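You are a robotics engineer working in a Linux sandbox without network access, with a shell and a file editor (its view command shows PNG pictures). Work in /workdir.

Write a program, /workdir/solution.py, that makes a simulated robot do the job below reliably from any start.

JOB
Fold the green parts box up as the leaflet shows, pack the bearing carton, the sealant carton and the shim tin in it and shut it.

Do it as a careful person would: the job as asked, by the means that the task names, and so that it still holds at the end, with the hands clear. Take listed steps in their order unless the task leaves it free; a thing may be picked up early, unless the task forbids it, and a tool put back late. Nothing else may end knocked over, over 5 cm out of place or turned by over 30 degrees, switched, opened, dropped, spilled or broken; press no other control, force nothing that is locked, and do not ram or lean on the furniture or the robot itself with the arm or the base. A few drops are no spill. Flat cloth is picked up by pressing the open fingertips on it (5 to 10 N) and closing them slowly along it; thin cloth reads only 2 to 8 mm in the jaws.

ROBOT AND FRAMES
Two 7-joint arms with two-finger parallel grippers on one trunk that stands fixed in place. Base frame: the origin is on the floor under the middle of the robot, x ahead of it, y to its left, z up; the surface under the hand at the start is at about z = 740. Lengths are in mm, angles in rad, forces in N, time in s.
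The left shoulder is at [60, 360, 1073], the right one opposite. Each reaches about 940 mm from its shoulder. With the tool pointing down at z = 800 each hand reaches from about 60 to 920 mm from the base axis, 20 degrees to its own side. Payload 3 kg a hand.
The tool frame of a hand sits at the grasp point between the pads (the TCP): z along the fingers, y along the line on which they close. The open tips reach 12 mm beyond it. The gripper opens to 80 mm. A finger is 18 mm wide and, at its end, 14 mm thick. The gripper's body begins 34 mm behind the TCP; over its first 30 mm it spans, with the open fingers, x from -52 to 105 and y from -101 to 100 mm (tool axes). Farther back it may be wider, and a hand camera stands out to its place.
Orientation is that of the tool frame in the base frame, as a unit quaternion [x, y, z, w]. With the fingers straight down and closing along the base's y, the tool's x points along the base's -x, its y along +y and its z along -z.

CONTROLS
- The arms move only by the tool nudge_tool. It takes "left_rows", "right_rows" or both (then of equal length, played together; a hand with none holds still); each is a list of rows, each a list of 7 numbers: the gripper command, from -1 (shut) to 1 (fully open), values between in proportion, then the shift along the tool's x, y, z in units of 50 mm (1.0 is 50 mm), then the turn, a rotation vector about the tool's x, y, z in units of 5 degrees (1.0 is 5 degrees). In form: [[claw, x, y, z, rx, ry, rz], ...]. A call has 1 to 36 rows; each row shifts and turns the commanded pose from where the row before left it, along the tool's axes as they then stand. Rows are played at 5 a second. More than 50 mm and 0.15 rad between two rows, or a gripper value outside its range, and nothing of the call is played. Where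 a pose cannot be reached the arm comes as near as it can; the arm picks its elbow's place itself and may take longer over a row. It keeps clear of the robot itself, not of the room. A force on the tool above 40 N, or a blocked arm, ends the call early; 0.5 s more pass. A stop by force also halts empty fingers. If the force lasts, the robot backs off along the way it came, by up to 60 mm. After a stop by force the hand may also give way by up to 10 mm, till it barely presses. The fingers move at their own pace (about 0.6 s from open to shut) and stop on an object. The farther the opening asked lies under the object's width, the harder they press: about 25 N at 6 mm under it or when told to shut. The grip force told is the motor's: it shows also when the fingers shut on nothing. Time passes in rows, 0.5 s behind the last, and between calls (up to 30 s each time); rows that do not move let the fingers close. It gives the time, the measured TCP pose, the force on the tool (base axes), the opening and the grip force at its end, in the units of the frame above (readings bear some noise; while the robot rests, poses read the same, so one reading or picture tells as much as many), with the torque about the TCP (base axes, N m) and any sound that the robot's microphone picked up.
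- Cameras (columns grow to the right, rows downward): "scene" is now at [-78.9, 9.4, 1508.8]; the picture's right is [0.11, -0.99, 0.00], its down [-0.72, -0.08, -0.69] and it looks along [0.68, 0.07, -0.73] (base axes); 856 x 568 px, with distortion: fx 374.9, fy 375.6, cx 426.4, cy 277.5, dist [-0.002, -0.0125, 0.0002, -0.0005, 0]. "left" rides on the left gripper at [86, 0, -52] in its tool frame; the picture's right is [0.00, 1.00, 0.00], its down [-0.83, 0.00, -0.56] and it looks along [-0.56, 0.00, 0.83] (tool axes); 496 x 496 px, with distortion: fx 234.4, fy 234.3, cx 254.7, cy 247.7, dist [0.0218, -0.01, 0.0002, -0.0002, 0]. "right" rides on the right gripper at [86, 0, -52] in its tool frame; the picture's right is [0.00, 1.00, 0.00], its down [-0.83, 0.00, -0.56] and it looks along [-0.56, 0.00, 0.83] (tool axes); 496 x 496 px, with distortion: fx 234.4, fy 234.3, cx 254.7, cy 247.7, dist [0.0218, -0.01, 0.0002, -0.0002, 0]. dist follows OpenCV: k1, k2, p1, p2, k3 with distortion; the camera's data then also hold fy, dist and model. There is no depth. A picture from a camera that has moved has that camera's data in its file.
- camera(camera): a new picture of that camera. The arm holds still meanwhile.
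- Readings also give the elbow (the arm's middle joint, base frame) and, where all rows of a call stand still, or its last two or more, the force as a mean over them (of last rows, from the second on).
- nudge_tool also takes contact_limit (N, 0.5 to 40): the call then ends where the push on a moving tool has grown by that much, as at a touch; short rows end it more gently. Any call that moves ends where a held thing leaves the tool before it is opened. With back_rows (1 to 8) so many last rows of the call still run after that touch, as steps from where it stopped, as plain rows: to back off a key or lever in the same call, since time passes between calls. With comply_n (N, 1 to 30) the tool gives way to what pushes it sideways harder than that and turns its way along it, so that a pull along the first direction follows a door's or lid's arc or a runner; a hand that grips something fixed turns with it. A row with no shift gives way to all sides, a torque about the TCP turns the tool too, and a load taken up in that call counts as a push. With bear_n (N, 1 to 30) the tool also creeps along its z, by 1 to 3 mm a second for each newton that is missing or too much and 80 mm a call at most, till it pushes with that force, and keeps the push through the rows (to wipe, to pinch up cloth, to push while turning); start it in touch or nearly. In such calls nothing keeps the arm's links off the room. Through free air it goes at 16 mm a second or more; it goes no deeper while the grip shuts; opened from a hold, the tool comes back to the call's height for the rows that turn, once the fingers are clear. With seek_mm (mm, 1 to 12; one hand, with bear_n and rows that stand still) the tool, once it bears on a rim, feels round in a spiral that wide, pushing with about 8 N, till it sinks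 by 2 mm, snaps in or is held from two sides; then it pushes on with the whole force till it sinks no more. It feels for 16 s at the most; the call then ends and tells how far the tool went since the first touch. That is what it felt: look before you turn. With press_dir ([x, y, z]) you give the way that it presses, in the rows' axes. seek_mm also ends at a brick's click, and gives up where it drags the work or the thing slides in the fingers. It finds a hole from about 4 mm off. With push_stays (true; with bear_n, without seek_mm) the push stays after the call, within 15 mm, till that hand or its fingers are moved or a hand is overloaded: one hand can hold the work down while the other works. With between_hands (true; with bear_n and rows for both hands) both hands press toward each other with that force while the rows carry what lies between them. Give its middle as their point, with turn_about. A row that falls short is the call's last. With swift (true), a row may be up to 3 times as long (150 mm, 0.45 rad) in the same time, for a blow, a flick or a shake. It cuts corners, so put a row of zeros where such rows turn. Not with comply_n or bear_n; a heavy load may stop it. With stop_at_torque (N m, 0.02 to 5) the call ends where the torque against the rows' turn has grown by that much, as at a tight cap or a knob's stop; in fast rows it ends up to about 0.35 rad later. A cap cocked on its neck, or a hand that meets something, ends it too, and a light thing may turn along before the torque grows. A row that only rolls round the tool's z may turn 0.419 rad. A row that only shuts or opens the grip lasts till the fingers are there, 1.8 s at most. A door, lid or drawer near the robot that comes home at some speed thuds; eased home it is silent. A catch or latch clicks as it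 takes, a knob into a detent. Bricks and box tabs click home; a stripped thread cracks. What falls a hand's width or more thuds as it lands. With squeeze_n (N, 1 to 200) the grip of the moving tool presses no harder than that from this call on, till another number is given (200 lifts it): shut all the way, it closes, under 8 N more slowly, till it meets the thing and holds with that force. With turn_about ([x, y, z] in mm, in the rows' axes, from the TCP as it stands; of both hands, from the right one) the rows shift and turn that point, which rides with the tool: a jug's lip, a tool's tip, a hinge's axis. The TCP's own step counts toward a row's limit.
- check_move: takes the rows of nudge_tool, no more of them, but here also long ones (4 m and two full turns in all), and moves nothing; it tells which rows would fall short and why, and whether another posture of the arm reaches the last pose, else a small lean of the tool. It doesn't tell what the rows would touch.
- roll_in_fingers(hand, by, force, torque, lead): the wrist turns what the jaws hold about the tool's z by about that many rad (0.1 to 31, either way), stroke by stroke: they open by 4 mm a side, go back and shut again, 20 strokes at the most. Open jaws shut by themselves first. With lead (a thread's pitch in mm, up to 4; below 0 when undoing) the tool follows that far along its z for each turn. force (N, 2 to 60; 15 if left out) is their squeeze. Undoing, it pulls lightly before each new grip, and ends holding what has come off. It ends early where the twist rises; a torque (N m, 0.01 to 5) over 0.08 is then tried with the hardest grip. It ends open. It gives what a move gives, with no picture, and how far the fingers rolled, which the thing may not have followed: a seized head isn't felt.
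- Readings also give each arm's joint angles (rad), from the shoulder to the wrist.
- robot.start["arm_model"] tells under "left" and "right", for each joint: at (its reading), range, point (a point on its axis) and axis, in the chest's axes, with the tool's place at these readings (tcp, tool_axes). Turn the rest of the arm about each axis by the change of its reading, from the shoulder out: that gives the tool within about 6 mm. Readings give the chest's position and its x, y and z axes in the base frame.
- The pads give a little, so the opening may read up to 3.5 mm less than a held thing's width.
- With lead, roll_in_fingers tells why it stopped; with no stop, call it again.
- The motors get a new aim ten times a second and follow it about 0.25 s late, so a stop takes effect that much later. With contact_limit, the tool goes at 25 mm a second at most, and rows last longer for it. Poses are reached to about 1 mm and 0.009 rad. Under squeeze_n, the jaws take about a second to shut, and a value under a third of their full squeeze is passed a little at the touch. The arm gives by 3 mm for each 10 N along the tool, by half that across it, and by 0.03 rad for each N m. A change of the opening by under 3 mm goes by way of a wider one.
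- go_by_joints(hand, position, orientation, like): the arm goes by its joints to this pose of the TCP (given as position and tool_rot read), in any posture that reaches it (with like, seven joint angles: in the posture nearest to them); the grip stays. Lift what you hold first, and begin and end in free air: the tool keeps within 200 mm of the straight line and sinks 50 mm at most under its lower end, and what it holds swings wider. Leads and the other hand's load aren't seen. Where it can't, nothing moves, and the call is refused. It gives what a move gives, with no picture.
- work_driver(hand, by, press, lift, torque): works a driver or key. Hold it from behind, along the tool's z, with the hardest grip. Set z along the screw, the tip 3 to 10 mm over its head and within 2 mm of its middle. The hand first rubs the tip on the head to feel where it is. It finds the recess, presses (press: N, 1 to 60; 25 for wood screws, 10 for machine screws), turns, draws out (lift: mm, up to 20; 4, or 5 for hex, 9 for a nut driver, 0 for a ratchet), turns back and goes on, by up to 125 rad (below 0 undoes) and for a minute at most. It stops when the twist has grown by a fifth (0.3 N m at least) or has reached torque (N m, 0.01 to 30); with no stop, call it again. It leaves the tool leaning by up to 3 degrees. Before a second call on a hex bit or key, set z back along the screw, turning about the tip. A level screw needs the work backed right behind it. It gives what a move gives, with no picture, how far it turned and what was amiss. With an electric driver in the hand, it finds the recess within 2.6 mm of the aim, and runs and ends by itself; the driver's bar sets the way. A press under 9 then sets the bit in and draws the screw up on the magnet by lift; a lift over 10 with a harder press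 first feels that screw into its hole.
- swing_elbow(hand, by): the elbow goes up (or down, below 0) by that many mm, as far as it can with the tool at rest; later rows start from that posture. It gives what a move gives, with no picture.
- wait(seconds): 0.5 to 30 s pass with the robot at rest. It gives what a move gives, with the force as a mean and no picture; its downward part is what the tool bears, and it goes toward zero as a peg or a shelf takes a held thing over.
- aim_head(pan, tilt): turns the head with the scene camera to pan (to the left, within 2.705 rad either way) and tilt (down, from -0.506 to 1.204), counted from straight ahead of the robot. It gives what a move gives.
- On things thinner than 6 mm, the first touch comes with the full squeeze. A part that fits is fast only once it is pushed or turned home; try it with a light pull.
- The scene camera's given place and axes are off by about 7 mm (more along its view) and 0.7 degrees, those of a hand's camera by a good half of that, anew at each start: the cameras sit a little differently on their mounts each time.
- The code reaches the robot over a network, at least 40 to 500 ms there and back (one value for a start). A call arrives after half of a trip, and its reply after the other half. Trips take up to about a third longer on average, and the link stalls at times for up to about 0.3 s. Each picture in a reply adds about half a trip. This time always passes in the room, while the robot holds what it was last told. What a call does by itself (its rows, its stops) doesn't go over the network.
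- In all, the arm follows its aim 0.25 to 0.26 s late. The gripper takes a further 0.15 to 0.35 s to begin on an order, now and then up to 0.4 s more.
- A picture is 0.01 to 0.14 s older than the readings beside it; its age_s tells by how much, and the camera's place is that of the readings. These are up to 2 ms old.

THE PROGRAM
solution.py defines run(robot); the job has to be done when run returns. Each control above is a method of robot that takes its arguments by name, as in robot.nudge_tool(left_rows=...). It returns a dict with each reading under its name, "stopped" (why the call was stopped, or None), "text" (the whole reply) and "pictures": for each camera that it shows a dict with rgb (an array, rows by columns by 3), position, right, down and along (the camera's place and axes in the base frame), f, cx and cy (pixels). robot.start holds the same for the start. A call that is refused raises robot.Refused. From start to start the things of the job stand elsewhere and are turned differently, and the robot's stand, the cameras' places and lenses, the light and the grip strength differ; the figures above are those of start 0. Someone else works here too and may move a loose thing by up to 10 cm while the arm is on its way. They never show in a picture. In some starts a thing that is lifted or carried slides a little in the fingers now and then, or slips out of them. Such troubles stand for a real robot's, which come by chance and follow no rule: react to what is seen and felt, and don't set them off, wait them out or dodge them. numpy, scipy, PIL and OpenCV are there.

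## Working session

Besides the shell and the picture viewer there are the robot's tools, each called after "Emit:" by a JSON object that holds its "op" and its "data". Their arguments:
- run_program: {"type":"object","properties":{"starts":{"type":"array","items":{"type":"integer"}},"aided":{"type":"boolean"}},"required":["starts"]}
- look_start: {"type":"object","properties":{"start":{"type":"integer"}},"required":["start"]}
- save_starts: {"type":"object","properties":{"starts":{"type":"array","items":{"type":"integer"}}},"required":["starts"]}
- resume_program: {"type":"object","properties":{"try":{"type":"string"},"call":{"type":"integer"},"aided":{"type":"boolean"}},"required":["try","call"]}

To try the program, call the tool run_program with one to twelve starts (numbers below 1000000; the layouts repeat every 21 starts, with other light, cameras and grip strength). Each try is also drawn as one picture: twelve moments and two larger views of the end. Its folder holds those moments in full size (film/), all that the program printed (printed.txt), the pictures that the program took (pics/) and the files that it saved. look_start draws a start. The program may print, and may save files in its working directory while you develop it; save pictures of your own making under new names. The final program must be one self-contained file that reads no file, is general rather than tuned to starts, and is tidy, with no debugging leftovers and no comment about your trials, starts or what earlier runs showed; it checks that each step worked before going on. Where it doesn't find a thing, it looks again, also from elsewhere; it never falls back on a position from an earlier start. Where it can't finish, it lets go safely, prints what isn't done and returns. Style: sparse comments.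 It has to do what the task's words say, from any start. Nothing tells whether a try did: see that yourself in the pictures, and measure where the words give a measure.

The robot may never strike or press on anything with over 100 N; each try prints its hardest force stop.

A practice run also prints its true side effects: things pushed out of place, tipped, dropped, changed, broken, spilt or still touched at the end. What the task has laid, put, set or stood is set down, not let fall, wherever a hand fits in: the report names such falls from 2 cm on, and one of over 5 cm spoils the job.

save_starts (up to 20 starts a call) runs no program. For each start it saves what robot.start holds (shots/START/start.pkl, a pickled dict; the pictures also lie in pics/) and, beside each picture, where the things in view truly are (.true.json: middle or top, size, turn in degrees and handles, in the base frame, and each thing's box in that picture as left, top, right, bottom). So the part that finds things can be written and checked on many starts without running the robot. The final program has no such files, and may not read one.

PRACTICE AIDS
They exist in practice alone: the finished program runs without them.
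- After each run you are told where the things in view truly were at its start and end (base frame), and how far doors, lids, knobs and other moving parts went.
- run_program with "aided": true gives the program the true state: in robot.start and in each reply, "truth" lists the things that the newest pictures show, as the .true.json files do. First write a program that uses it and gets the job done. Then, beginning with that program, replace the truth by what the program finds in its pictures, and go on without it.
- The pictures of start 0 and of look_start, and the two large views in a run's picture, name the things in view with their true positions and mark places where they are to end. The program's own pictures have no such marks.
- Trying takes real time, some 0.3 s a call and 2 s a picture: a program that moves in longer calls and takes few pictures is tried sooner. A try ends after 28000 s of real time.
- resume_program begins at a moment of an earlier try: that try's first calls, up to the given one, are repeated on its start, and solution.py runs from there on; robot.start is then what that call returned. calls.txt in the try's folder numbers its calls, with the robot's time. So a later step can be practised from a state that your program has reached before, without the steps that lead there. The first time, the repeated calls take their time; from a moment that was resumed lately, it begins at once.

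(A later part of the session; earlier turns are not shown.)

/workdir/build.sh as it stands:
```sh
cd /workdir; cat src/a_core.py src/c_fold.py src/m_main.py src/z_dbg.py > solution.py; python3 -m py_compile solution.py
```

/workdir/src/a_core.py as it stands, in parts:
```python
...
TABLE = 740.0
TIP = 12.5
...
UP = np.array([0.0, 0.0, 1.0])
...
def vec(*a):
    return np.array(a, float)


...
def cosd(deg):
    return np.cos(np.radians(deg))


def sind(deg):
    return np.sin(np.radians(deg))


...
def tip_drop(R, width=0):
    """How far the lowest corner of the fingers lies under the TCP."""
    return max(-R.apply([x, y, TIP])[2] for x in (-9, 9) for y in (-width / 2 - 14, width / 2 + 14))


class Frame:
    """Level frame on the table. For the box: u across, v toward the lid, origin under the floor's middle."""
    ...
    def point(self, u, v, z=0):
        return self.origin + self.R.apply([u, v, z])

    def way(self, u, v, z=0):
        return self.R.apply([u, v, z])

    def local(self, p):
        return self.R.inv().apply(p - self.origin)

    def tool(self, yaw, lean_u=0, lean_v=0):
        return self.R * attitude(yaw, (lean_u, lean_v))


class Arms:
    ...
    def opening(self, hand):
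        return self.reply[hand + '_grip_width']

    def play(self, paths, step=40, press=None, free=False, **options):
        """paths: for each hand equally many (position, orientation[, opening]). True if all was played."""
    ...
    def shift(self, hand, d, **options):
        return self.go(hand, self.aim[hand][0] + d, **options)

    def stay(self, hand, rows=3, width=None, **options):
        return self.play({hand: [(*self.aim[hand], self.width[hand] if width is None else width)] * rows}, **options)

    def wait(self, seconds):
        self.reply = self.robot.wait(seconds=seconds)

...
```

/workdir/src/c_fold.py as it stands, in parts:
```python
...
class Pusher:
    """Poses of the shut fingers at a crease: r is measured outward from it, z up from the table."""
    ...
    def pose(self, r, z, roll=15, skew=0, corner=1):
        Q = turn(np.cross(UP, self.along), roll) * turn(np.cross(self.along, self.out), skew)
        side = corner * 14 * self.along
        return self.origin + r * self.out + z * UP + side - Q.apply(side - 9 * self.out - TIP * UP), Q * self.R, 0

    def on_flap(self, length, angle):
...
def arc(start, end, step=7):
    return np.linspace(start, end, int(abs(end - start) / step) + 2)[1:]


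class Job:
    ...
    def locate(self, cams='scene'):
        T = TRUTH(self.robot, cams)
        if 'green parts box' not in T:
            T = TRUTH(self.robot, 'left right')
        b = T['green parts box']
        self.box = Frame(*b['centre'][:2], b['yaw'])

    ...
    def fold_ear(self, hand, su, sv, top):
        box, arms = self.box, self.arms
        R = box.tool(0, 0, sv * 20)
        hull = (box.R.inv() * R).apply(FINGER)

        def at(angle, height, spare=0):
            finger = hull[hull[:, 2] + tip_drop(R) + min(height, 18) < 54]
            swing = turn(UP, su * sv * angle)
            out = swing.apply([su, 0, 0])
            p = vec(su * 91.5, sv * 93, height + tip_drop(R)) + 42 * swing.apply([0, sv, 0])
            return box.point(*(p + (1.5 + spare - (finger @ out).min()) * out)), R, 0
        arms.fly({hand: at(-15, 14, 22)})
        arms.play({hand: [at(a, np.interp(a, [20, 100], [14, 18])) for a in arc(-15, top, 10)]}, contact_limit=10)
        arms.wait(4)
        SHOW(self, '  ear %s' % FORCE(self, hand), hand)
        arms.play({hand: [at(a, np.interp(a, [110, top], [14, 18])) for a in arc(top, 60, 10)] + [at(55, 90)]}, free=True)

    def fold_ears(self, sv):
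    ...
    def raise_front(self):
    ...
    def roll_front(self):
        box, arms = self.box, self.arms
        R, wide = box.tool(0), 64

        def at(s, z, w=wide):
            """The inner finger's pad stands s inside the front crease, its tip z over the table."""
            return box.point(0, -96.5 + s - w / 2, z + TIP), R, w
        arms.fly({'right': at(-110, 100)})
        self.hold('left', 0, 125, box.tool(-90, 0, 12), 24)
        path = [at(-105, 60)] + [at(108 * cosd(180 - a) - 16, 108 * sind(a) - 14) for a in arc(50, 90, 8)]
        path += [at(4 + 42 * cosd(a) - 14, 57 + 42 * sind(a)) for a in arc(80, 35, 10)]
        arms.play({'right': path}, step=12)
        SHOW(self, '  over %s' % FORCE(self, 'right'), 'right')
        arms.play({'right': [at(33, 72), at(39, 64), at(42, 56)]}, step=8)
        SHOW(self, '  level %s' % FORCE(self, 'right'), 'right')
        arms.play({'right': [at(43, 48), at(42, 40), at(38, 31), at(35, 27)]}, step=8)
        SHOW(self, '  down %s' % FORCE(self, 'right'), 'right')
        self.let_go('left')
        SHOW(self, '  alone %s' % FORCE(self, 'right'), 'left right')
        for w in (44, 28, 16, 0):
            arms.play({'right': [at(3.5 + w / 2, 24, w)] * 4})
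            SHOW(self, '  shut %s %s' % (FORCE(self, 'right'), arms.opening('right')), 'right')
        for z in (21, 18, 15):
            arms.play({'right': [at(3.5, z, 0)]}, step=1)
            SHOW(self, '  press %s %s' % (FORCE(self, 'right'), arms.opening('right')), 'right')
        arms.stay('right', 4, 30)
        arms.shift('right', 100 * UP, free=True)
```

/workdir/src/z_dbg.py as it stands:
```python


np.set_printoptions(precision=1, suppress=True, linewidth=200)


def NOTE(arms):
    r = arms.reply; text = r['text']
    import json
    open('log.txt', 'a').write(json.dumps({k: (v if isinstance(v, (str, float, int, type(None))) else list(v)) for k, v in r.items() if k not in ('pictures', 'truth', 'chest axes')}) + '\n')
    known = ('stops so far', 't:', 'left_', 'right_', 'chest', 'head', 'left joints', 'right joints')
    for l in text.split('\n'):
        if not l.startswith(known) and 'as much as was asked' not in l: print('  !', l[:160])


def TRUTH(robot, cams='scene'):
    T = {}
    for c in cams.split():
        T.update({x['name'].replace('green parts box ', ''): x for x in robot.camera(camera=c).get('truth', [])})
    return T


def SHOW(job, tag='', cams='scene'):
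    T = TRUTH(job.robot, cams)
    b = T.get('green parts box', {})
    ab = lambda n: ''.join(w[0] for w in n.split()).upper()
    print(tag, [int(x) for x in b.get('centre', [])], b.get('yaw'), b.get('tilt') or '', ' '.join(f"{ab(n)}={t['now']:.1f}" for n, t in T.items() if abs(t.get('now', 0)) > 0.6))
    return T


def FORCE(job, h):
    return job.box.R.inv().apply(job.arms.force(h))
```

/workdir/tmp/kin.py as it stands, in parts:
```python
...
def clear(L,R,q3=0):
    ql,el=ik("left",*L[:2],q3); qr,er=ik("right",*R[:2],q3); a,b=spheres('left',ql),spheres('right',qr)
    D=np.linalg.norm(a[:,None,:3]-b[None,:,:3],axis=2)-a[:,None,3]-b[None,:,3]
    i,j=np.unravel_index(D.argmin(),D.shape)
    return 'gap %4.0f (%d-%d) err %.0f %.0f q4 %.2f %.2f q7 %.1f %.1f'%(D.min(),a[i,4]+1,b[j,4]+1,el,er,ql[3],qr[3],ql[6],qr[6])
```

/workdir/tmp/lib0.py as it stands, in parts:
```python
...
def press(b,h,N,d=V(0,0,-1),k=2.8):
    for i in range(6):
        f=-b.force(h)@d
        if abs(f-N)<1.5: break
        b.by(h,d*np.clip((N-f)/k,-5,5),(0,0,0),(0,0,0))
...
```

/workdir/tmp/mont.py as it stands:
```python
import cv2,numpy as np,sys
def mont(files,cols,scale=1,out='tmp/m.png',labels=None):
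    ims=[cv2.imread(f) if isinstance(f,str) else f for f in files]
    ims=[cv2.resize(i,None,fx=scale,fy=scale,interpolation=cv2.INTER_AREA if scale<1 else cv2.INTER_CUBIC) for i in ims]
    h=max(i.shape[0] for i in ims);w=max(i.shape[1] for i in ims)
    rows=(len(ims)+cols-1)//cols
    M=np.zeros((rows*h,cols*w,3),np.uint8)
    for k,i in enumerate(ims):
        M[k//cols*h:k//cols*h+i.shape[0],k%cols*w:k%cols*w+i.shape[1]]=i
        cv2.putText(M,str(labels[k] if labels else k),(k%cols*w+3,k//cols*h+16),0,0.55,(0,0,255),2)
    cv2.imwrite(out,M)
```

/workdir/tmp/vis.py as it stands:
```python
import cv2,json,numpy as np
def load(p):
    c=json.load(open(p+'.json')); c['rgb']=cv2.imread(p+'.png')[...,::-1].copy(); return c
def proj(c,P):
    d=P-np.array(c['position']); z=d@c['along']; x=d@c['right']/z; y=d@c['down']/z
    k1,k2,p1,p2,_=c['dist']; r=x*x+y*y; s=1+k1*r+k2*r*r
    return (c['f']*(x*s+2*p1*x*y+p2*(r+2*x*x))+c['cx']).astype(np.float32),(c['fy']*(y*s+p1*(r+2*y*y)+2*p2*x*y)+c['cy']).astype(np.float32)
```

Emit:
{"op": "resume_program", "data": {"try": "024_start10", "call": 126, "aided": true}}

```text
start 10: the program ran to its end; ended at 328 s after 26 calls; force stops 0; side effects: none; picture: runs/027_start10/film.png
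truly, at the start (base frame, mm): green parts box middle [645.0, 199.0, 741.0], turned -2.0 degrees; bearing carton middle [709.0, -209.0, 749.0], turned -118.0 degrees; green parts box inside top [645.0, 200.0, 743.0], turned -2.0 degrees; sealant carton middle [870.0, -15.0, 750.0], turned 166.0 degrees; shim tin middle [820.0, -253.0, 749.0], turned -165.0 degrees; green parts box left side middle [527.0, 203.0, 741.0], turned to -0.0 degrees (shut 90.0, open 0.0); green parts box left back ear middle [532.0, 325.0, 741.0], turned to 0.0 degrees (shut 90.0, open 0.0); green parts box left front ear middle [523.0, 81.0, 741.0], turned to -0.0 degrees (shut 90.0, open 0.0); green parts box back wall middle [650.0, 322.0, 741.0], turned to -0.0 degrees (shut 90.0, open 0.0); green parts box front wall middle [641.0, 76.0, 741.0], turned to -0.0 degrees (shut 90.0, open 0.0); green parts box left lid wing middle [546.0, 447.0, 741.0], turned to 0.0 degrees (shut 90.0, open 0.0); green parts box wall top middle [640.0, 46.0, 741.0], turned to -0.0 degrees (shut 90.0, open 0.0); green parts box inner wall middle [639.0, 16.0, 741.0], turned to -0.0 degrees (shut 90.0, open 0.0); green parts box lid middle [654.0, 440.0, 741.0], turned to 0.0 degrees (shut 90.0, open 0.0); green parts box right side middle [763.0, 195.0, 741.0], turned to 0.0 degrees (shut 90.0, open 0.0); green parts box right back ear middle [768.0, 317.0, 741.0], turned to 0.0 degrees (shut 90.0, open 0.0)
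truly, at the end (base frame, mm): green parts box middle [637.0, 123.0, 742.0], turned 3.0 degrees; bearing carton middle [709.0, -209.0, 749.0], turned -118.0 degrees; green parts box inside top [637.0, 125.0, 743.0], turned 3.0 degrees; sealant carton middle [870.0, -15.0, 750.0], turned 166.0 degrees; shim tin middle [820.0, -253.0, 749.0], turned -165.0 degrees; green parts box inner wall middle [643.0, 19.0, 798.0], turned to 70.3 degrees (shut 90.0, open 0.0); green parts box wall top middle [645.0, -6.0, 787.0], turned to 38.9 degrees (shut 90.0, open 0.0); green parts box back wall middle [630.0, 246.0, 742.0], turned to -0.0 degrees (shut 90.0, open 0.0); green parts box right back ear middle [695.0, 223.0, 769.0], turned to 83.3 degrees (shut 90.0, open 0.0); green parts box left back ear middle [568.0, 217.0, 769.0], turned to 81.5 degrees (shut 90.0, open 0.0); green parts box front wall middle [644.0, 10.0, 762.0], turned to 51.6 degrees (shut 90.0, open 0.0); green parts box left front ear middle [579.0, 24.0, 769.0], turned to 85.2 degrees (shut 90.0, open 0.0); green parts box right front ear middle [706.0, 32.0, 769.0], turned to 85.8 degrees (shut 90.0, open 0.0); green parts box lid middle [624.0, 364.0, 741.0], turned to 0.0 degrees (shut 90.0, open 0.0); green parts box left side middle [545.0, 118.0, 768.0], turned to 87.3 degrees (shut 90.0, open 0.0); green parts box right side middle [730.0, 129.0, 768.0], turned to 87.4 degrees (shut 90.0, open 0.0)
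truly, parts that move: green parts box left side turns from 90 (shut) to 0 (open) degrees: -0 at the start, -0 to 88.3 on the way, 87.3 at the end; green parts box left back ear turns from 90 (shut) to 0 (open) degrees: 0 at the start, 0 to 82.2 on the way, 81.5 at the end; green parts box left front ear turns from 90 (shut) to 0 (open) degrees: -0 at the start, -0 to 89.9 on the way, 85.2 at the end; green parts box back wall turns from 90 (shut) to 0 (open) degrees: -0 at the start, -0.6 to -0 on the way, -0 at the end; green parts box front wall turns from 90 (shut) to 0 (open) degrees: -0 at the start, -0 to 90.4 on the way, 51.6 at the end; green parts box left lid wing turns from 90 (shut) to 0 (open) degrees: 0 at the start, 0 to 0 on the way, 0 at the end; green parts box wall top turns from 90 (shut) to 0 (open) degrees: -0 at the start, -0 to 69.8 on the way, 38.9 at the end; green parts box inner wall turns from 90 (shut) to 0 (open) degrees: -0 at the start, -0 to 120.4 on the way, 70.3 at the end
  ! stopped in row 3 (right hand): the held thing left the tool; the commanded pose is now the measured one
11 17.8 [ 0.4 -1.3  2.5] 11.8 4.2 [90.4, 54.6, 120.4, 87.8, 89.9]
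9 12.8 [-0.6 -2.5  7.3] 11.7 3.8 [90.4, 55.9, 120.0, 87.8, 89.9]
[]
5 12.7 [-2.6 -3.4 12.6] 11.7 3.9 [90.4, 56.6, 119.4, 87.8, 89.9]
[]
2 12.6 [-2.9 -2.3 17.8] 11.7 3.7 [90.3, 57.3, 118.7, 87.8, 89.8]
[]
-1 12.2 [-6.5 -4.8 24. ] 12.1 5.0 [90.1, 62.0, 114.0, 88.0, 89.7]
[]
-4 11.6 [-5.1 -4.3 26.1] 12.4 6.2 [90.0, 67.6, 108.4, 88.2, 89.6]
[]
8 11.2 [-3.7 -5.  25.9] 10.0 12.3 [89.9, 69.3, 109.4, 88.3, 89.6]
8 12.1 [-0.6  0.  -0.4] 9.1 9.3 [90.0, 69.7, 110.3, 88.3, 89.6]
rolled [637, 123, 742] 3.0  IW=70.3 WT=38.9 RBE=83.3 LBE=81.5 FW=51.6 LFE=85.2 RFE=85.8 LS=87.3 RS=87.4
```

```bash
cd /workdir
python3 - <<'E'
s=open('src/c_fold.py').read()
s=s.replace("""        arms.play({hand: [at(a, np.interp(a, [110, top], [14, 18])) for a in arc(top, 60, 10)] + [at(55, 90)]}, free=True)
""","""        path = [at(a, np.interp(a, [110, top], [14, 18])) for a in arc(top, 60, 10)]
        if sv < 0:
            path += [(box.point(su * u, v, 18 + tip_drop(R)), R) for u, v in ((114, -122), (114, -76), (103, -76), (99, -76), (99, -76), (110, -76))]
        arms.play({hand: path + [(path[-1][0] + 75 * UP, R)]}, step=14, free=True)
""")
a=s.index("        for w in (44, 28, 16, 0):")
s=s[:a]+'''        for w, z in ((44, 24), (28, 22), (18, 18), (10, 16)):
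            arms.play({'right': [at(3.5 + w / 2, z, w)] * 4})
            SHOW(self, '  shut %s %s' % (FORCE(self, 'right'), arms.opening('right')), 'right')
        for z in (8, 2, -2, -5, -8):
            arms.play({'right': [at(8.5, z, 10)]}, step=1)
            SHOW(self, '  press %s %s' % (FORCE(self, 'right'), arms.opening('right')), 'right')
        arms.play({'right': [at(8.5, 16, 10)]}, step=4)
        arms.stay('right', 5, 70)
        arms.shift('right', 100 * UP, free=True)
'''
open('src/c_fold.py','w').write(s)
s=open('src/z_dbg.py').read()
s=s.replace("""if abs(t.get('now', 0)) > 0.6))""","""if abs(t.get('now', 0)) > 0.6 and ab(n) not in HIDE))""").replace("def SHOW","HIDE = set()\n\n\ndef SHOW").replace("    print(tag, [int(x) for x in b.get('centre', [])],","    print(tag, *[int(x) for x in b.get('centre', [])],")
open('src/z_dbg.py','w').write(s)
E
cat > src/m_main.py <<'E'


def run(robot):
    job = Job(robot); HIDE.update(('LBE', 'RBE'))
    job.locate('left right')
    job.fold_ears(-1); SHOW(job, 'ears', 'left right'); job.locate()
    job.raise_front(); SHOW(job, 'front', 'left right')
    job.locate(); job.roll_front(); SHOW(job, 'rolled', 'left right')
E
sh build.sh; grep -n "camera" runs/024_start10/calls.txt | sed -n 18,26p | tr '\n' ';'
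```

```text
69:69 176.9 s camera;70:70 177.5 s camera;71:71 178.0 s camera;72:72 178.5 s camera;80:80 206.8 s camera;85:85 224.8 s camera;88:88 230.0 s camera;89:89 230.5 s camera;90:90 231.0 s camera;
```

Emit:
{"op": "resume_program", "data": {"try": "024_start10", "call": 72, "aided": true}}

```text
start 10: the program ran to its end; ended at 334 s after 77 calls; force stops 1, the hardest at 40 N; side effects: none; picture: runs/028_start10/film.png
truly, at the start (base frame, mm): green parts box middle [645.0, 199.0, 741.0], turned -2.0 degrees; bearing carton middle [709.0, -209.0, 749.0], turned -118.0 degrees; green parts box inside top [645.0, 200.0, 743.0], turned -2.0 degrees; sealant carton middle [870.0, -15.0, 750.0], turned 166.0 degrees; shim tin middle [820.0, -253.0, 749.0], turned -165.0 degrees; green parts box left side middle [527.0, 203.0, 741.0], turned to -0.0 degrees (shut 90.0, open 0.0); green parts box left back ear middle [532.0, 325.0, 741.0], turned to 0.0 degrees (shut 90.0, open 0.0); green parts box left front ear middle [523.0, 81.0, 741.0], turned to -0.0 degrees (shut 90.0, open 0.0); green parts box back wall middle [650.0, 322.0, 741.0], turned to -0.0 degrees (shut 90.0, open 0.0); green parts box front wall middle [641.0, 76.0, 741.0], turned to -0.0 degrees (shut 90.0, open 0.0); green parts box left lid wing middle [546.0, 447.0, 741.0], turned to 0.0 degrees (shut 90.0, open 0.0); green parts box wall top middle [640.0, 46.0, 741.0], turned to -0.0 degrees (shut 90.0, open 0.0); green parts box inner wall middle [639.0, 16.0, 741.0], turned to -0.0 degrees (shut 90.0, open 0.0); green parts box lid middle [654.0, 440.0, 741.0], turned to 0.0 degrees (shut 90.0, open 0.0); green parts box right side middle [763.0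, 195.0, 741.0], turned to 0.0 degrees (shut 90.0, open 0.0); green parts box right back ear middle [768.0, 317.0, 741.0], turned to 0.0 degrees (shut 90.0, open 0.0)
truly, at the end (base frame, mm): green parts box middle [637.0, 124.0, 741.0], turned 3.0 degrees; bearing carton middle [709.0, -209.0, 749.0], turned -118.0 degrees; green parts box inside top [637.0, 126.0, 743.0], turned 3.0 degrees; sealant carton middle [870.0, -15.0, 750.0], turned 166.0 degrees; shim tin middle [820.0, -253.0, 749.0], turned -165.0 degrees; green parts box inner wall middle [643.0, 19.0, 799.0], turned to 67.6 degrees (shut 90.0, open 0.0); green parts box wall top middle [644.0, -5.0, 787.0], turned to 39.5 degrees (shut 90.0, open 0.0); green parts box back wall middle [630.0, 247.0, 741.0], turned to -0.0 degrees (shut 90.0, open 0.0); green parts box left back ear middle [568.0, 218.0, 769.0], turned to 81.4 degrees (shut 90.0, open 0.0); green parts box right back ear middle [695.0, 224.0, 769.0], turned to 83.2 degrees (shut 90.0, open 0.0); green parts box front wall middle [644.0, 11.0, 762.0], turned to 51.7 degrees (shut 90.0, open 0.0); green parts box left front ear middle [579.0, 25.0, 769.0], turned to 85.2 degrees (shut 90.0, open 0.0); green parts box right front ear middle [706.0, 32.0, 769.0], turned to 85.2 degrees (shut 90.0, open 0.0); green parts box lid middle [623.0, 365.0, 741.0], turned to 0.0 degrees (shut 90.0, open 0.0); green parts box left side middle [545.0, 119.0, 768.0], turned to 87.3 degrees (shut 90.0, open 0.0); green parts box right side middle [730.0, 129.0, 768.0], turned to 87.3 degrees (shut 90.0, open 0.0)
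truly, parts that move: green parts box left side turns from 90 (shut) to 0 (open) degrees: -0 at the start, -0 to 146.9 on the way, 87.3 at the end; green parts box left back ear turns from 90 (shut) to 0 (open) degrees: 0 at the start, -27.9 to 142.3 on the way, 81.4 at the end; green parts box left front ear turns from 90 (shut) to 0 (open) degrees: -0 at the start, -27.9 to 144 on the way, 85.2 at the end; green parts box back wall turns from 90 (shut) to 0 (open) degrees: -0 at the start, -0.6 to 0.6 on the way, -0 at the end; green parts box front wall turns from 90 (shut) to 0 (open) degrees: -0 at the start, -0 to 91 on the way, 51.7 at the end; green parts box left lid wing turns from 90 (shut) to 0 (open) degrees: 0 at the start, 0 to 0.1 on the way, 0.1 at the end; green parts box wall top turns from 90 (shut) to 0 (open) degrees: -0 at the start, -0.4 to 69.7 on the way, 39.5 at the end; green parts box inner wall turns from 90 (shut) to 0 (open) degrees: -0 at the start, -0 to 117.8 on the way, 67.6 at the end
  hold [-4.3 -0.1 23.8]
  ear [-0.2 -0.5 -0.2] 638 127 741 3.0  RFE=144.2 RS=85.8
  ear [0.  0.1 0.6] 637 126 741 3.0  LFE=144.0 LS=87.8 RFE=83.9
ears 638 127 742 3.0  LFE=83.8 LS=87.5 RS=87.5
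  hold [-4.2  1.9 23.2]
  prise [-0.1 -1.9 -1.8] [-1.7 -3.  -0.4]
  rest 638 127 741 3.0  FW=8.2 LS=87.5 RS=87.5 LFE=83.8 RFE=83.9
  heave [-1.  -3.1  0.7] [  1.3 -15.2   0.1] 639 127 741 3.0  IW=7.4 WT=8.4 FW=37.0 LS=87.5 RS=87.5 LFE=83.8 RFE=83.9
  top [ 2.5 -0.3  3.3] 639 127 741 3.0  IW=16.9 WT=34.3 FW=83.6 LFE=88.8 RFE=88.8 LS=85.6 RS=85.7
front 638 127 741 3.0  IW=7.0 WT=16.2 LS=85.6 RS=85.7 FW=41.8 LFE=83.8 RFE=84.0
  hold [-3.5  1.3 24.7]
  over [ 0.2 -3.7  0.9] 638 127 742 3.0 1 WT=39.1 IW=17.3 FW=90.7 LFE=92.9 RFE=93.0 LS=84.5 RS=84.7
  level [ 2.4 -3.4  5.4] 638 127 741 3.0  WT=64.4 IW=24.2 FW=91.0 LFE=97.9 RFE=97.9 LS=84.8 RS=84.8
  down [0.6 0.6 4.7] 638 127 741 3.0  WT=58.0 FW=90.2 IW=74.1 LFE=93.0 RFE=93.0 LS=85.9 RS=85.9
  alone [1.6 0.3 2.3] 638 126 741 3.0  WT=62.1 FW=87.3 IW=72.6 RFE=89.3 LFE=89.3 RS=86.2 LS=86.2
  shut [-0.5  1.4  2.4] 44.0 639 114 741 3.0  IW=74.7 FW=87.4 WT=61.8 LFE=89.3 RFE=89.3 LS=86.3 RS=86.3
  shut [ 0.6 -0.7  2.5] 28.7 638 117 741 3.0  IW=86.1 FW=89.7 WT=63.0 RFE=91.4 LFE=91.4 RS=87.0 LS=87.0
  ! stopped in row 4 (right hand): the held thing left the tool; the commanded pose is now the measured one
  shut [-0.2  0.4  0.5] 17.6 638 122 741 3.0  IW=98.6 FW=88.7 WT=62.1 RFE=89.5 LFE=89.5 RS=87.7 LS=87.7
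  ! stopped in row 2 (right hand): the held thing left the tool; the commanded pose is now the measured one
  shut [-0.4  0.   0.8] 9.3 639 126 741 3.0  IW=110.4 FW=89.7 WT=62.3 RFE=89.6 LFE=89.6 RS=88.1 LS=88.1
  press [ 0.2 -2.2  7.8] 9.8 638 127 742 3.0  FW=90.4 IW=117.8 WT=60.8 LFE=89.9 RFE=89.9 LS=88.0 RS=88.0
  press [-2.1 -3.5 16.9] 10.4 639 127 742 3.0  FW=90.2 IW=112.7 WT=65.7 RFE=89.8 LFE=89.8 RS=88.2 LS=88.2
  press [-5.2 -5.9 24.3] 10.6 639 127 741 3.0  FW=90.1 IW=109.0 WT=69.2 RFE=89.7 LFE=89.7 RS=88.3 LS=88.3
  press [-7.9 -5.7 30.3] 10.6 639 127 741 3.0  FW=90.0 IW=108.8 WT=69.4 RFE=89.6 LFE=89.6 RS=88.3 LS=88.3
  ! stopped in row 3 (right hand): the force on the tool passed its limit at 40 N (the readings are from after the stop); the commanded pose is now the measured one
  press [-0.4 -1.5  3.8] 9.9 640 128 742 3.0  FW=89.9 IW=109.6 WT=69.7 RFE=89.6 LFE=89.6 RS=88.3 LS=88.3
rolled 637 124 741 3.0  IW=67.6 WT=39.5 FW=51.7 LFE=85.2 RFE=85.2 LS=87.3 RS=87.3
```

```bash
cd /workdir; cat > tmp/ortho.py <<'E'
import sys; sys.path.insert(0,'tmp')
import numpy as np,cv2
from vis import load,proj
def ortho(pic,x,y,yaw,u0,u1,v0,v1,k=6,z=743,grid=10):
    c=load(pic); a=np.radians(yaw)
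    U,V=np.meshgrid(np.arange(u0,u1,1/k),np.arange(v1,v0,-1/k))
    P=np.stack([x+U*np.cos(a)-V*np.sin(a),y+U*np.sin(a)+V*np.cos(a),U*0+z],-1)
    im=cv2.remap(c['rgb'][...,::-1].copy(),*proj(c,P),cv2.INTER_CUBIC)
    for u in range(int(np.ceil(u0/grid))*grid,u1,grid):
        cv2.putText(im,str(u),(int((u-u0)*k)-10,12),0,0.35,(255,0,0),1)
        for v in range(int(np.ceil(v0/grid))*grid,v1,grid):
            cv2.circle(im,(int((u-u0)*k),int((v1-v)*k)),1,(0,0,255),-1)
            cv2.putText(im,str(v),(0,int((v1-v)*k)+4),0,0.35,(255,0,0),1)
    return im
E
python3 - <<'E'
import sys; sys.path.insert(0,'tmp')
from ortho import *
from mont import mont
import glob
a=ortho('runs/020_start10/pics/083_right',644,142,4,-110,-20,-220,-80)
print(sorted(glob.glob('runs/002_start0/pics/*.png')))
mont([a],1,1)
E
```

```text
[]
```

View /workdir/tmp/m.png

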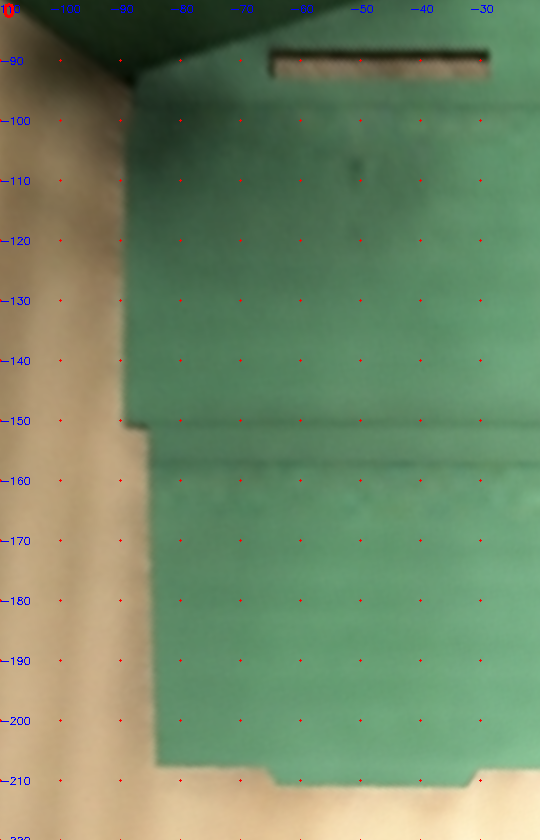

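```bash
cd /workdir
cat > src/m_main.py <<'E'


def run(robot):
    job = Job(robot); arms = job.arms
    job.locate('left right'); box = job.box
    R = box.tool(0)
    at = lambda w, z: (box.point(0, -96.5 + 3.5, z + TIP), R, w)
    def show(tag):
        T = TRUTH(robot, 'right')
        A = [T[k]['now'] for k in ('front wall', 'wall top', 'inner wall', 'left side', 'left front ear') if k in T]
        a = np.cumsum(A[:3]); L = vec(53, 6.7, 53.9)
        print(tag, '%.1f' % (arms.pose('right')[0][2] - TABLE - TIP), FORCE(job, 'right'), arms.opening('right'), arms.reply['right_grasp_force'], A, 's %.2f z %.2f' % (-L @ cosd(a), 1.5 + L @ sind(a)))
    arms.play({'right': [at(44, 24)] * 3})
    arms.play({'right': [at(28, 22)] * 3})
    arms.play({'right': [at(14, 18)] * 4})
    arms.play({'right': [at(0, 17)] * 8}, squeeze_n=8); arms.wait(2); show('shut')
    for z in (9, 3, 0, -3, -5):
        arms.play({'right': [at(0, z)]}, step=1); show(z)
    arms.play({'right': [at(0, -3)] * 4}, squeeze_n=25); show('tight')
    arms.play({'right': [at(0, -4)] * 4}, squeeze_n=4); arms.wait(2); show('loose')
    arms.play({'right': [at(0, 14)]}, step=3); show(14)
    arms.stay('right', 5, 70, squeeze_n=200)
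    arms.shift('right', 100 * UP, free=True)
    SHOW(job, 'rolled', 'left right')
E
sh build.sh
```

```text
(no output)
```

Emit:
{"op": "resume_program", "data": {"try": "024_start10", "call": 126, "aided": true}}

```text
start 10: the program ran to its end; ended at 337 s after 29 calls; force stops 0; side effects: none; picture: runs/029_start10/film.png
truly, at the start (base frame, mm): green parts box middle [645.0, 199.0, 741.0], turned -2.0 degrees; bearing carton middle [709.0, -209.0, 749.0], turned -118.0 degrees; green parts box inside top [645.0, 200.0, 743.0], turned -2.0 degrees; sealant carton middle [870.0, -15.0, 750.0], turned 166.0 degrees; shim tin middle [820.0, -253.0, 749.0], turned -165.0 degrees; green parts box left side middle [527.0, 203.0, 741.0], turned to -0.0 degrees (shut 90.0, open 0.0); green parts box left back ear middle [532.0, 325.0, 741.0], turned to 0.0 degrees (shut 90.0, open 0.0); green parts box left front ear middle [523.0, 81.0, 741.0], turned to -0.0 degrees (shut 90.0, open 0.0); green parts box back wall middle [650.0, 322.0, 741.0], turned to -0.0 degrees (shut 90.0, open 0.0); green parts box front wall middle [641.0, 76.0, 741.0], turned to -0.0 degrees (shut 90.0, open 0.0); green parts box left lid wing middle [546.0, 447.0, 741.0], turned to 0.0 degrees (shut 90.0, open 0.0); green parts box wall top middle [640.0, 46.0, 741.0], turned to -0.0 degrees (shut 90.0, open 0.0); green parts box inner wall middle [639.0, 16.0, 741.0], turned to -0.0 degrees (shut 90.0, open 0.0); green parts box lid middle [654.0, 440.0, 741.0], turned to 0.0 degrees (shut 90.0, open 0.0); green parts box right side middle [763.0, 195.0, 741.0], turned to 0.0 degrees (shut 90.0, open 0.0); green parts box right back ear middle [768.0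, 317.0, 741.0], turned to 0.0 degrees (shut 90.0, open 0.0)
truly, at the end (base frame, mm): green parts box middle [637.0, 125.0, 742.0], turned 3.0 degrees; bearing carton middle [709.0, -209.0, 749.0], turned -118.0 degrees; green parts box inside top [637.0, 127.0, 743.0], turned 3.0 degrees; sealant carton middle [870.0, -15.0, 750.0], turned 166.0 degrees; shim tin middle [820.0, -253.0, 749.0], turned -165.0 degrees; green parts box wall top middle [642.0, 32.0, 795.0], turned to 79.1 degrees (shut 90.0, open 0.0); green parts box inner wall middle [642.0, 36.0, 770.0], turned to 100.0 degrees (shut 90.0, open 0.0); green parts box back wall middle [631.0, 248.0, 742.0], turned to -0.1 degrees (shut 90.0, open 0.0); green parts box front wall middle [642.0, 29.0, 768.0], turned to 89.6 degrees (shut 90.0, open 0.0); green parts box right back ear middle [695.0, 225.0, 769.0], turned to 83.2 degrees (shut 90.0, open 0.0); green parts box left back ear middle [569.0, 219.0, 769.0], turned to 81.5 degrees (shut 90.0, open 0.0); green parts box left front ear middle [580.0, 29.0, 769.0], turned to 89.6 degrees (shut 90.0, open 0.0); green parts box right front ear middle [705.0, 35.0, 769.0], turned to 89.6 degrees (shut 90.0, open 0.0); green parts box lid middle [624.0, 366.0, 741.0], turned to 0.1 degrees (shut 90.0, open 0.0); green parts box left side middle [545.0, 120.0, 768.0], turned to 88.8 degrees (shut 90.0, open 0.0); green parts box right side middle [729.0, 130.0, 768.0], turned to 88.8 degrees (shut 90.0, open 0.0)
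truly, parts that move: green parts box left side turns from 90 (shut) to 0 (open) degrees: -0 at the start, -0 to 88.8 on the way, 88.8 at the end; green parts box left back ear turns from 90 (shut) to 0 (open) degrees: 0 at the start, 0 to 82.2 on the way, 81.5 at the end; green parts box left front ear turns from 90 (shut) to 0 (open) degrees: -0 at the start, -0 to 90 on the way, 89.6 at the end; green parts box back wall turns from 90 (shut) to 0 (open) degrees: -0 at the start, -0.8 to -0 on the way, -0.1 at the end; green parts box front wall turns from 90 (shut) to 0 (open) degrees: -0 at the start, -0 to 90.5 on the way, 89.6 at the end; green parts box left lid wing turns from 90 (shut) to 0 (open) degrees: 0 at the start, 0 to 0 on the way, 0 at the end; green parts box wall top turns from 90 (shut) to 0 (open) degrees: -0 at the start, -0 to 80.4 on the way, 79.1 at the end; green parts box inner wall turns from 90 (shut) to 0 (open) degrees: -0 at the start, -0 to 121.1 on the way, 100 at the end
  ! stopped in row 3 (right hand): the held thing left the tool; the commanded pose is now the measured one
  ! stopped in row 4 (right hand): the held thing left the tool; the commanded pose is now the measured one
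shut 17.3 [ 0.5 -0.6  0.7] 9.2 6.7 [90.5, 59.1, 119.9, 87.9, 90.0] s 6.71 z 3.99
9 13.7 [-0.1  0.6  6.7] 9.1 6.2 [90.5, 60.2, 119.3, 87.9, 90.0] s 6.31 z 3.88
3 12.2 [-3.4 -2.5 15.6] 9.1 6.6 [90.5, 60.8, 118.7, 88.0, 90.0] s 6.34 z 3.82
0 12.2 [-6.4 -3.9 21.8] 9.2 6.5 [90.3, 62.8, 116.9, 88.0, 89.9] s 6.25 z 3.63
-3 11.7 [-5.9 -3.3 25.6] 9.2 7.0 [90.1, 67.5, 112.4, 88.2, 89.7] s 6.29 z 3.15
-5 10.6 [-8.4 -6.3 27.7] 9.9 8.3 [89.7, 78.5, 101.4, 88.7, 89.6] s 6.66 z 1.97
  ! heard: click, click
tight 10.3 [-5.9 -4.9 23.5] 9.0 24.5 [89.6, 80.3, 100.1, 88.7, 89.6] s 6.23 z 1.77
loose 10.3 [-4.1 -4.2 26.3] 9.0 24.5 [89.6, 80.4, 100.1, 88.8, 89.6] s 6.13 z 1.76
14 13.8 [0.2 0.8 0.1] 9.0 23.9 [89.6, 80.4, 100.0, 88.8, 89.6] s 6.23 z 1.76
rolled 637 125 742 3.0  WT=79.1 IW=100.0 FW=89.6 RBE=83.2 LBE=81.5 LFE=89.6 RFE=89.6 LS=88.8 RS=88.8
```

```bash
cd /workdir
python3 - <<'E'
import sys,json,glob; sys.path.insert(0,'tmp')
from ortho import *
from mont import mont
for f in sorted(glob.glob('runs/024_start10/pics/*_left.json')):
    c=json.load(open(f)); print(f[-13:],np.round(c['position']),np.round(c['along'],2))
a=ortho('runs/024_start10/pics/000_left',645,199,-2,-150,150,80,400,k=3,grid=20)
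b=ortho('runs/024_start10/pics/113_left',640,128,3,-150,150,80,400,k=3,grid=20)
mont([a,b],2,1)
E
```

```text
000_left.json [ 408.  236. 1040.] [ 0.56 -0.   -0.83]
037_left.json [763. 182. 865.] [-0.75 -0.19 -0.63]
052_left.json [881. 174. 807.] [-0.56 -0.23 -0.8 ]
056_left.json [857. 173. 838.] [-0.56 -0.22 -0.8 ]
060_left.json [786. 192. 830.] [-0.56 -0.22 -0.8 ]
065_left.json [859. 174. 892.] [-0.56 -0.22 -0.8 ]
078_left.json [599. 212. 823.] [ 0.57 -0.25 -0.78]
085_left.json [496. 209. 824.] [ 0.58 -0.25 -0.78]
090_left.json [475. 272. 893.] [ 0.57 -0.25 -0.78]
113_left.json [625. 357. 877.] [ 0.04 -0.7  -0.72]
137_left.json [547. 175. 890.] [ 0.56  0.03 -0.83]
152_left.json [625. 351. 872.] [ 0.04 -0.72 -0.69]
172_left.json [625. 351. 872.] [ 0.03 -0.72 -0.69]
```

View /workdir/tmp/m.png

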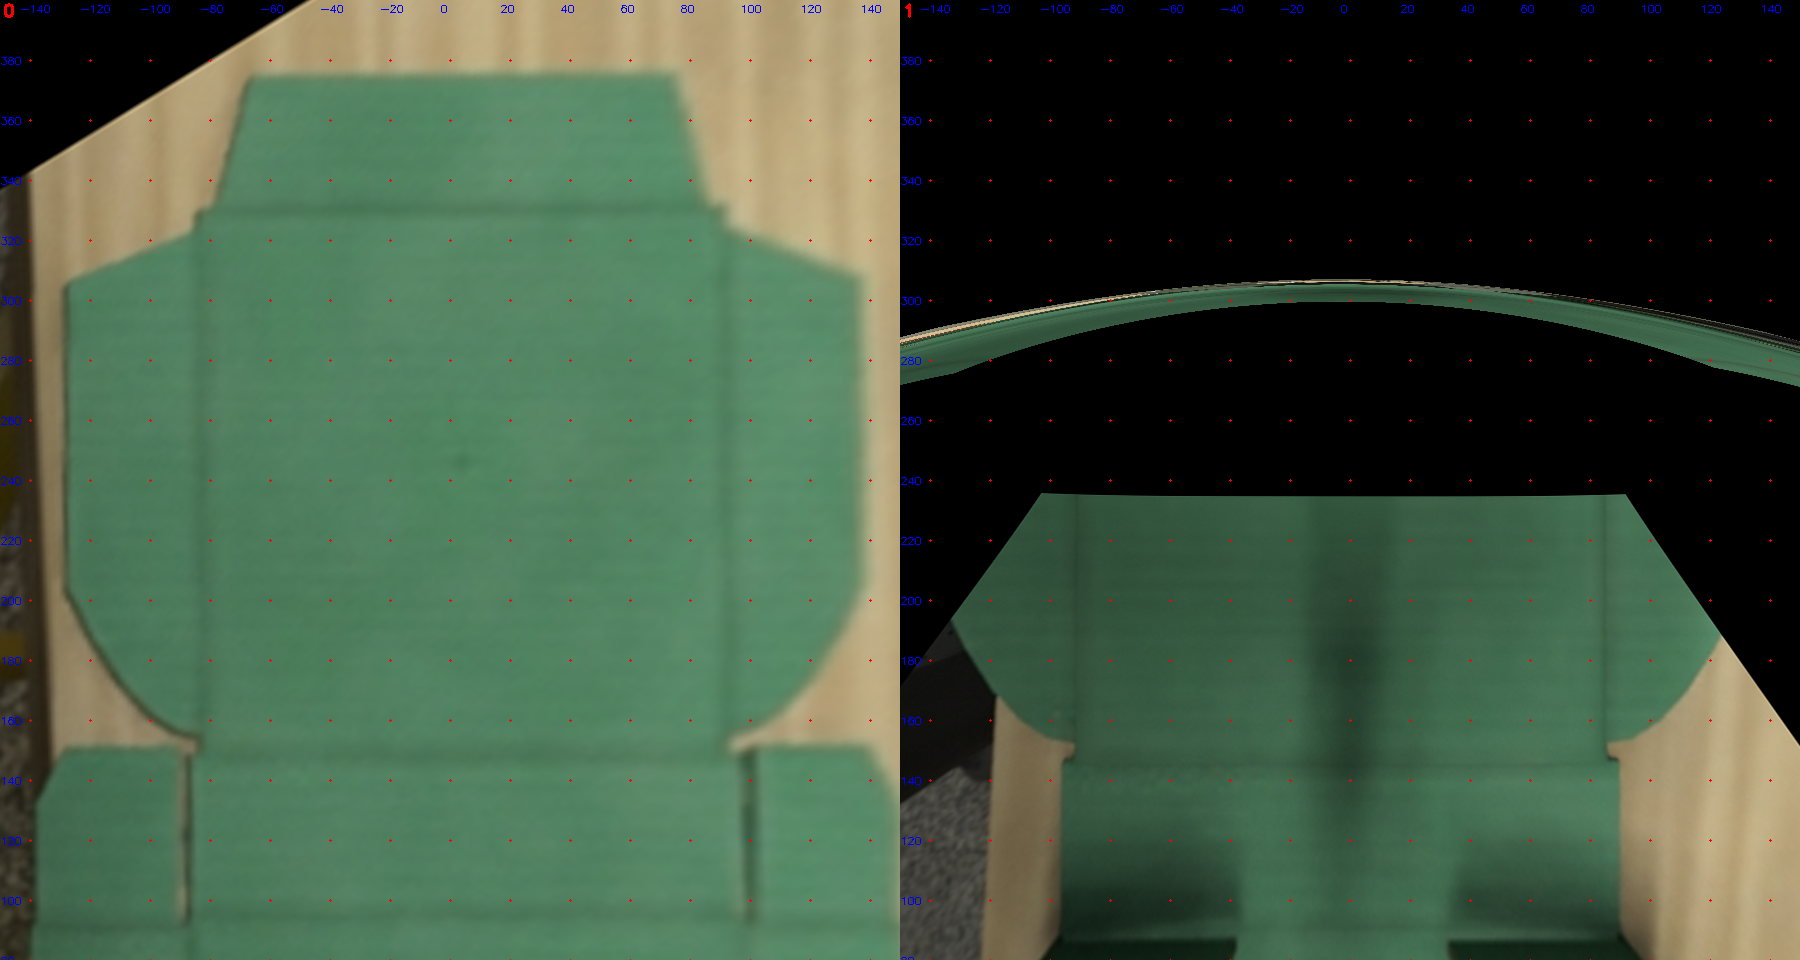

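```bash
cd /workdir
cat > tmp/k1.py <<'E'
import sys; sys.path.insert(0,'tmp')
from kin import clear
exec(open('src/a_core.py').read()); exec(open('src/c_fold.py').read())
def ends(b,g):
    return [b.local(g[0]+g[1].apply([0,y,-34])).round() for y in(-102,102)]
b=Frame(640,130,2)
print('ref near',clear((b.point(30,42,20),b.tool(-180,14,17)),Pusher(b.point(-91.5,-25),b.way(-1,0),b.way(0,-1),b.tool(0),20).on_flap(53,160)))
print('ref far',clear(Pusher(b.point(91.5,25),b.way(1,0),b.way(0,1),b.tool(-180),20).on_flap(53,160),(b.point(-30,-48,20),b.tool(0,0,-20))))
for y in(-40,-20):
  b=Frame(640,y,0)
  for vp,dr in((245,20),(235,10)):
    P=Pusher(b.point(-87.4,vp),b.way(-1,0),b.way(0,-1),b.tool(0),dr)
    H=(b.point(35,310,20),b.tool(-180,14,17))
    for a in(20,90,152): print(y,'near',vp,a,clear(H,P.on_flap(44,a)),ends(b,P.on_flap(44,a))[0])
  for hu,hv,l in((-30,220,(0,-20)),(-45,220,(-10,-20)),(0,195,(0,-20))):
    P=Pusher(b.point(87.4,280),b.way(1,0),b.way(0,1),b.tool(-180),10)
    H=(b.point(hu,hv,20),b.tool(0,*l))
    for a in(20,90,152): print(y,'far',hu,hv,a,clear(P.on_flap(44,a),H),ends(b,H)[0])
  P=Pusher(b.point(0,332.5),b.way(0,1),b.way(1,0),b.tool(-90))
  for H in ((b.point(0,200,20),b.tool(90,0,-10)),(b.point(0,200,20),b.tool(0,0,-20))):
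    for a in(20,110): print(y,'flap',a,clear(P.on_flap(44,a),H))
E
python3 tmp/k1.py
```

```text
ref near gap   35 (5-6) err 0 0 q4 -1.67 -1.75 q7 -2.4 1.0
ref far gap   12 (5-5) err 0 0 q4 -1.76 -1.63 q7 -2.5 0.9
-40 near 245 20 gap   77 (5-6) err 0 0 q4 -1.69 -1.61 q7 -2.6 1.4 [-136.  134.   25.]
-40 near 245 90 gap   53 (5-6) err 0 0 q4 -1.69 -1.59 q7 -2.6 1.3 [-96. 114.  58.]
-40 near 245 152 gap   36 (5-6) err 0 0 q4 -1.69 -1.46 q7 -2.6 1.3 [-66. 114.  41.]
-40 near 235 20 gap   82 (5-6) err 0 0 q4 -1.69 -1.65 q7 -2.6 1.3 [-136.  124.   25.]
-40 near 235 90 gap   53 (5-6) err 0 0 q4 -1.69 -1.59 q7 -2.6 1.3 [-96. 114.  58.]
-40 near 235 152 gap   36 (5-6) err 0 0 q4 -1.69 -1.46 q7 -2.6 1.3 [-66. 114.  41.]
-40 far -30 220 20 gap   30 (5-6) err 0 0 q4 -1.40 -1.33 q7 -2.5 1.2 [-30. 113.  17.]
-40 far -30 220 90 gap   27 (5-6) err 0 0 q4 -1.65 -1.33 q7 -2.5 1.2 [-30. 113.  17.]
-40 far -30 220 152 gap   11 (5-6) err 0 0 q4 -1.77 -1.33 q7 -2.6 1.2 [-30. 113.  17.]
-40 far -45 220 20 gap   65 (5-6) err 0 0 q4 -1.40 -1.51 q7 -2.5 1.2 [-48. 113.  17.]
-40 far -45 220 90 gap   55 (5-6) err 0 0 q4 -1.65 -1.51 q7 -2.5 1.2 [-48. 113.  17.]
-40 far -45 220 152 gap   31 (5-6) err 0 0 q4 -1.77 -1.51 q7 -2.6 1.2 [-48. 113.  17.]
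-40 far 0 195 20 gap   33 (5-6) err 0 0 q4 -1.40 -1.28 q7 -2.5 1.1 [ 0. 88. 17.]
-40 far 0 195 90 gap   39 (8-8) err 0 0 q4 -1.65 -1.28 q7 -2.5 1.1 [ 0. 88. 17.]
-40 far 0 195 152 gap   19 (8-8) err 0 0 q4 -1.77 -1.28 q7 -2.6 1.1 [ 0. 88. 17.]
-40 flap 20 gap   36 (5-5) err 0 0 q4 -1.83 -1.14 q7 -0.8 -0.2
-40 flap 110 gap    1 (5-6) err 0 0 q4 -1.83 -1.14 q7 -0.7 -0.2
-40 flap 20 gap   42 (5-5) err 0 0 q4 -1.83 -1.26 q7 -0.8 1.1
-40 flap 110 gap   -2 (8-8) err 0 0 q4 -1.83 -1.26 q7 -0.7 1.1
-20 near 245 20 gap   78 (5-6) err 0 0 q4 -1.69 -1.54 q7 -2.6 1.4 [-136.  134.   25.]
-20 near 245 90 gap   54 (5-6) err 0 0 q4 -1.69 -1.51 q7 -2.6 1.4 [-96. 114.  58.]
-20 near 245 152 gap   36 (5-6) err 0 0 q4 -1.69 -1.37 q7 -2.6 1.4 [-66. 114.  41.]
-20 near 235 20 gap   83 (5-6) err 0 0 q4 -1.69 -1.58 q7 -2.6 1.4 [-136.  124.   25.]
-20 near 235 90 gap   54 (5-6) err 0 0 q4 -1.69 -1.51 q7 -2.6 1.4 [-96. 114.  58.]
-20 near 235 152 gap   36 (5-6) err 0 0 q4 -1.69 -1.37 q7 -2.6 1.4 [-66. 114.  41.]
-20 far -30 220 20 gap   30 (5-6) err 0 0 q4 -1.41 -1.24 q7 -2.5 1.2 [-30. 113.  17.]
-20 far -30 220 90 gap   26 (5-6) err 0 0 q4 -1.65 -1.24 q7 -2.6 1.2 [-30. 113.  17.]
-20 far -30 220 152 gap   10 (5-6) err 0 0 q4 -1.78 -1.24 q7 -2.6 1.2 [-30. 113.  17.]
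-20 far -45 220 20 gap   66 (5-6) err 0 0 q4 -1.41 -1.43 q7 -2.5 1.3 [-48. 113.  17.]
-20 far -45 220 90 gap   56 (5-6) err 0 0 q4 -1.65 -1.43 q7 -2.6 1.3 [-48. 113.  17.]
-20 far -45 220 152 gap   32 (5-6) err 0 0 q4 -1.78 -1.43 q7 -2.6 1.3 [-48. 113.  17.]
-20 far 0 195 20 gap   33 (5-6) err 0 0 q4 -1.41 -1.19 q7 -2.5 1.2 [ 0. 88. 17.]
-20 far 0 195 90 gap   39 (8-8) err 0 0 q4 -1.65 -1.19 q7 -2.6 1.2 [ 0. 88. 17.]
-20 far 0 195 152 gap   19 (8-8) err 0 0 q4 -1.78 -1.19 q7 -2.6 1.2 [ 0. 88. 17.]
-20 flap 20 gap   35 (5-6) err 0 0 q4 -1.83 -1.03 q7 -0.8 -0.2
-20 flap 110 gap   -2 (5-6) err 0 0 q4 -1.84 -1.03 q7 -0.7 -0.2
-20 flap 20 gap   45 (8-8) err 0 0 q4 -1.83 -1.17 q7 -0.8 1.2
-20 flap 110 gap   -2 (8-8) err 0 0 q4 -1.84 -1.17 q7 -0.7 1.2
```

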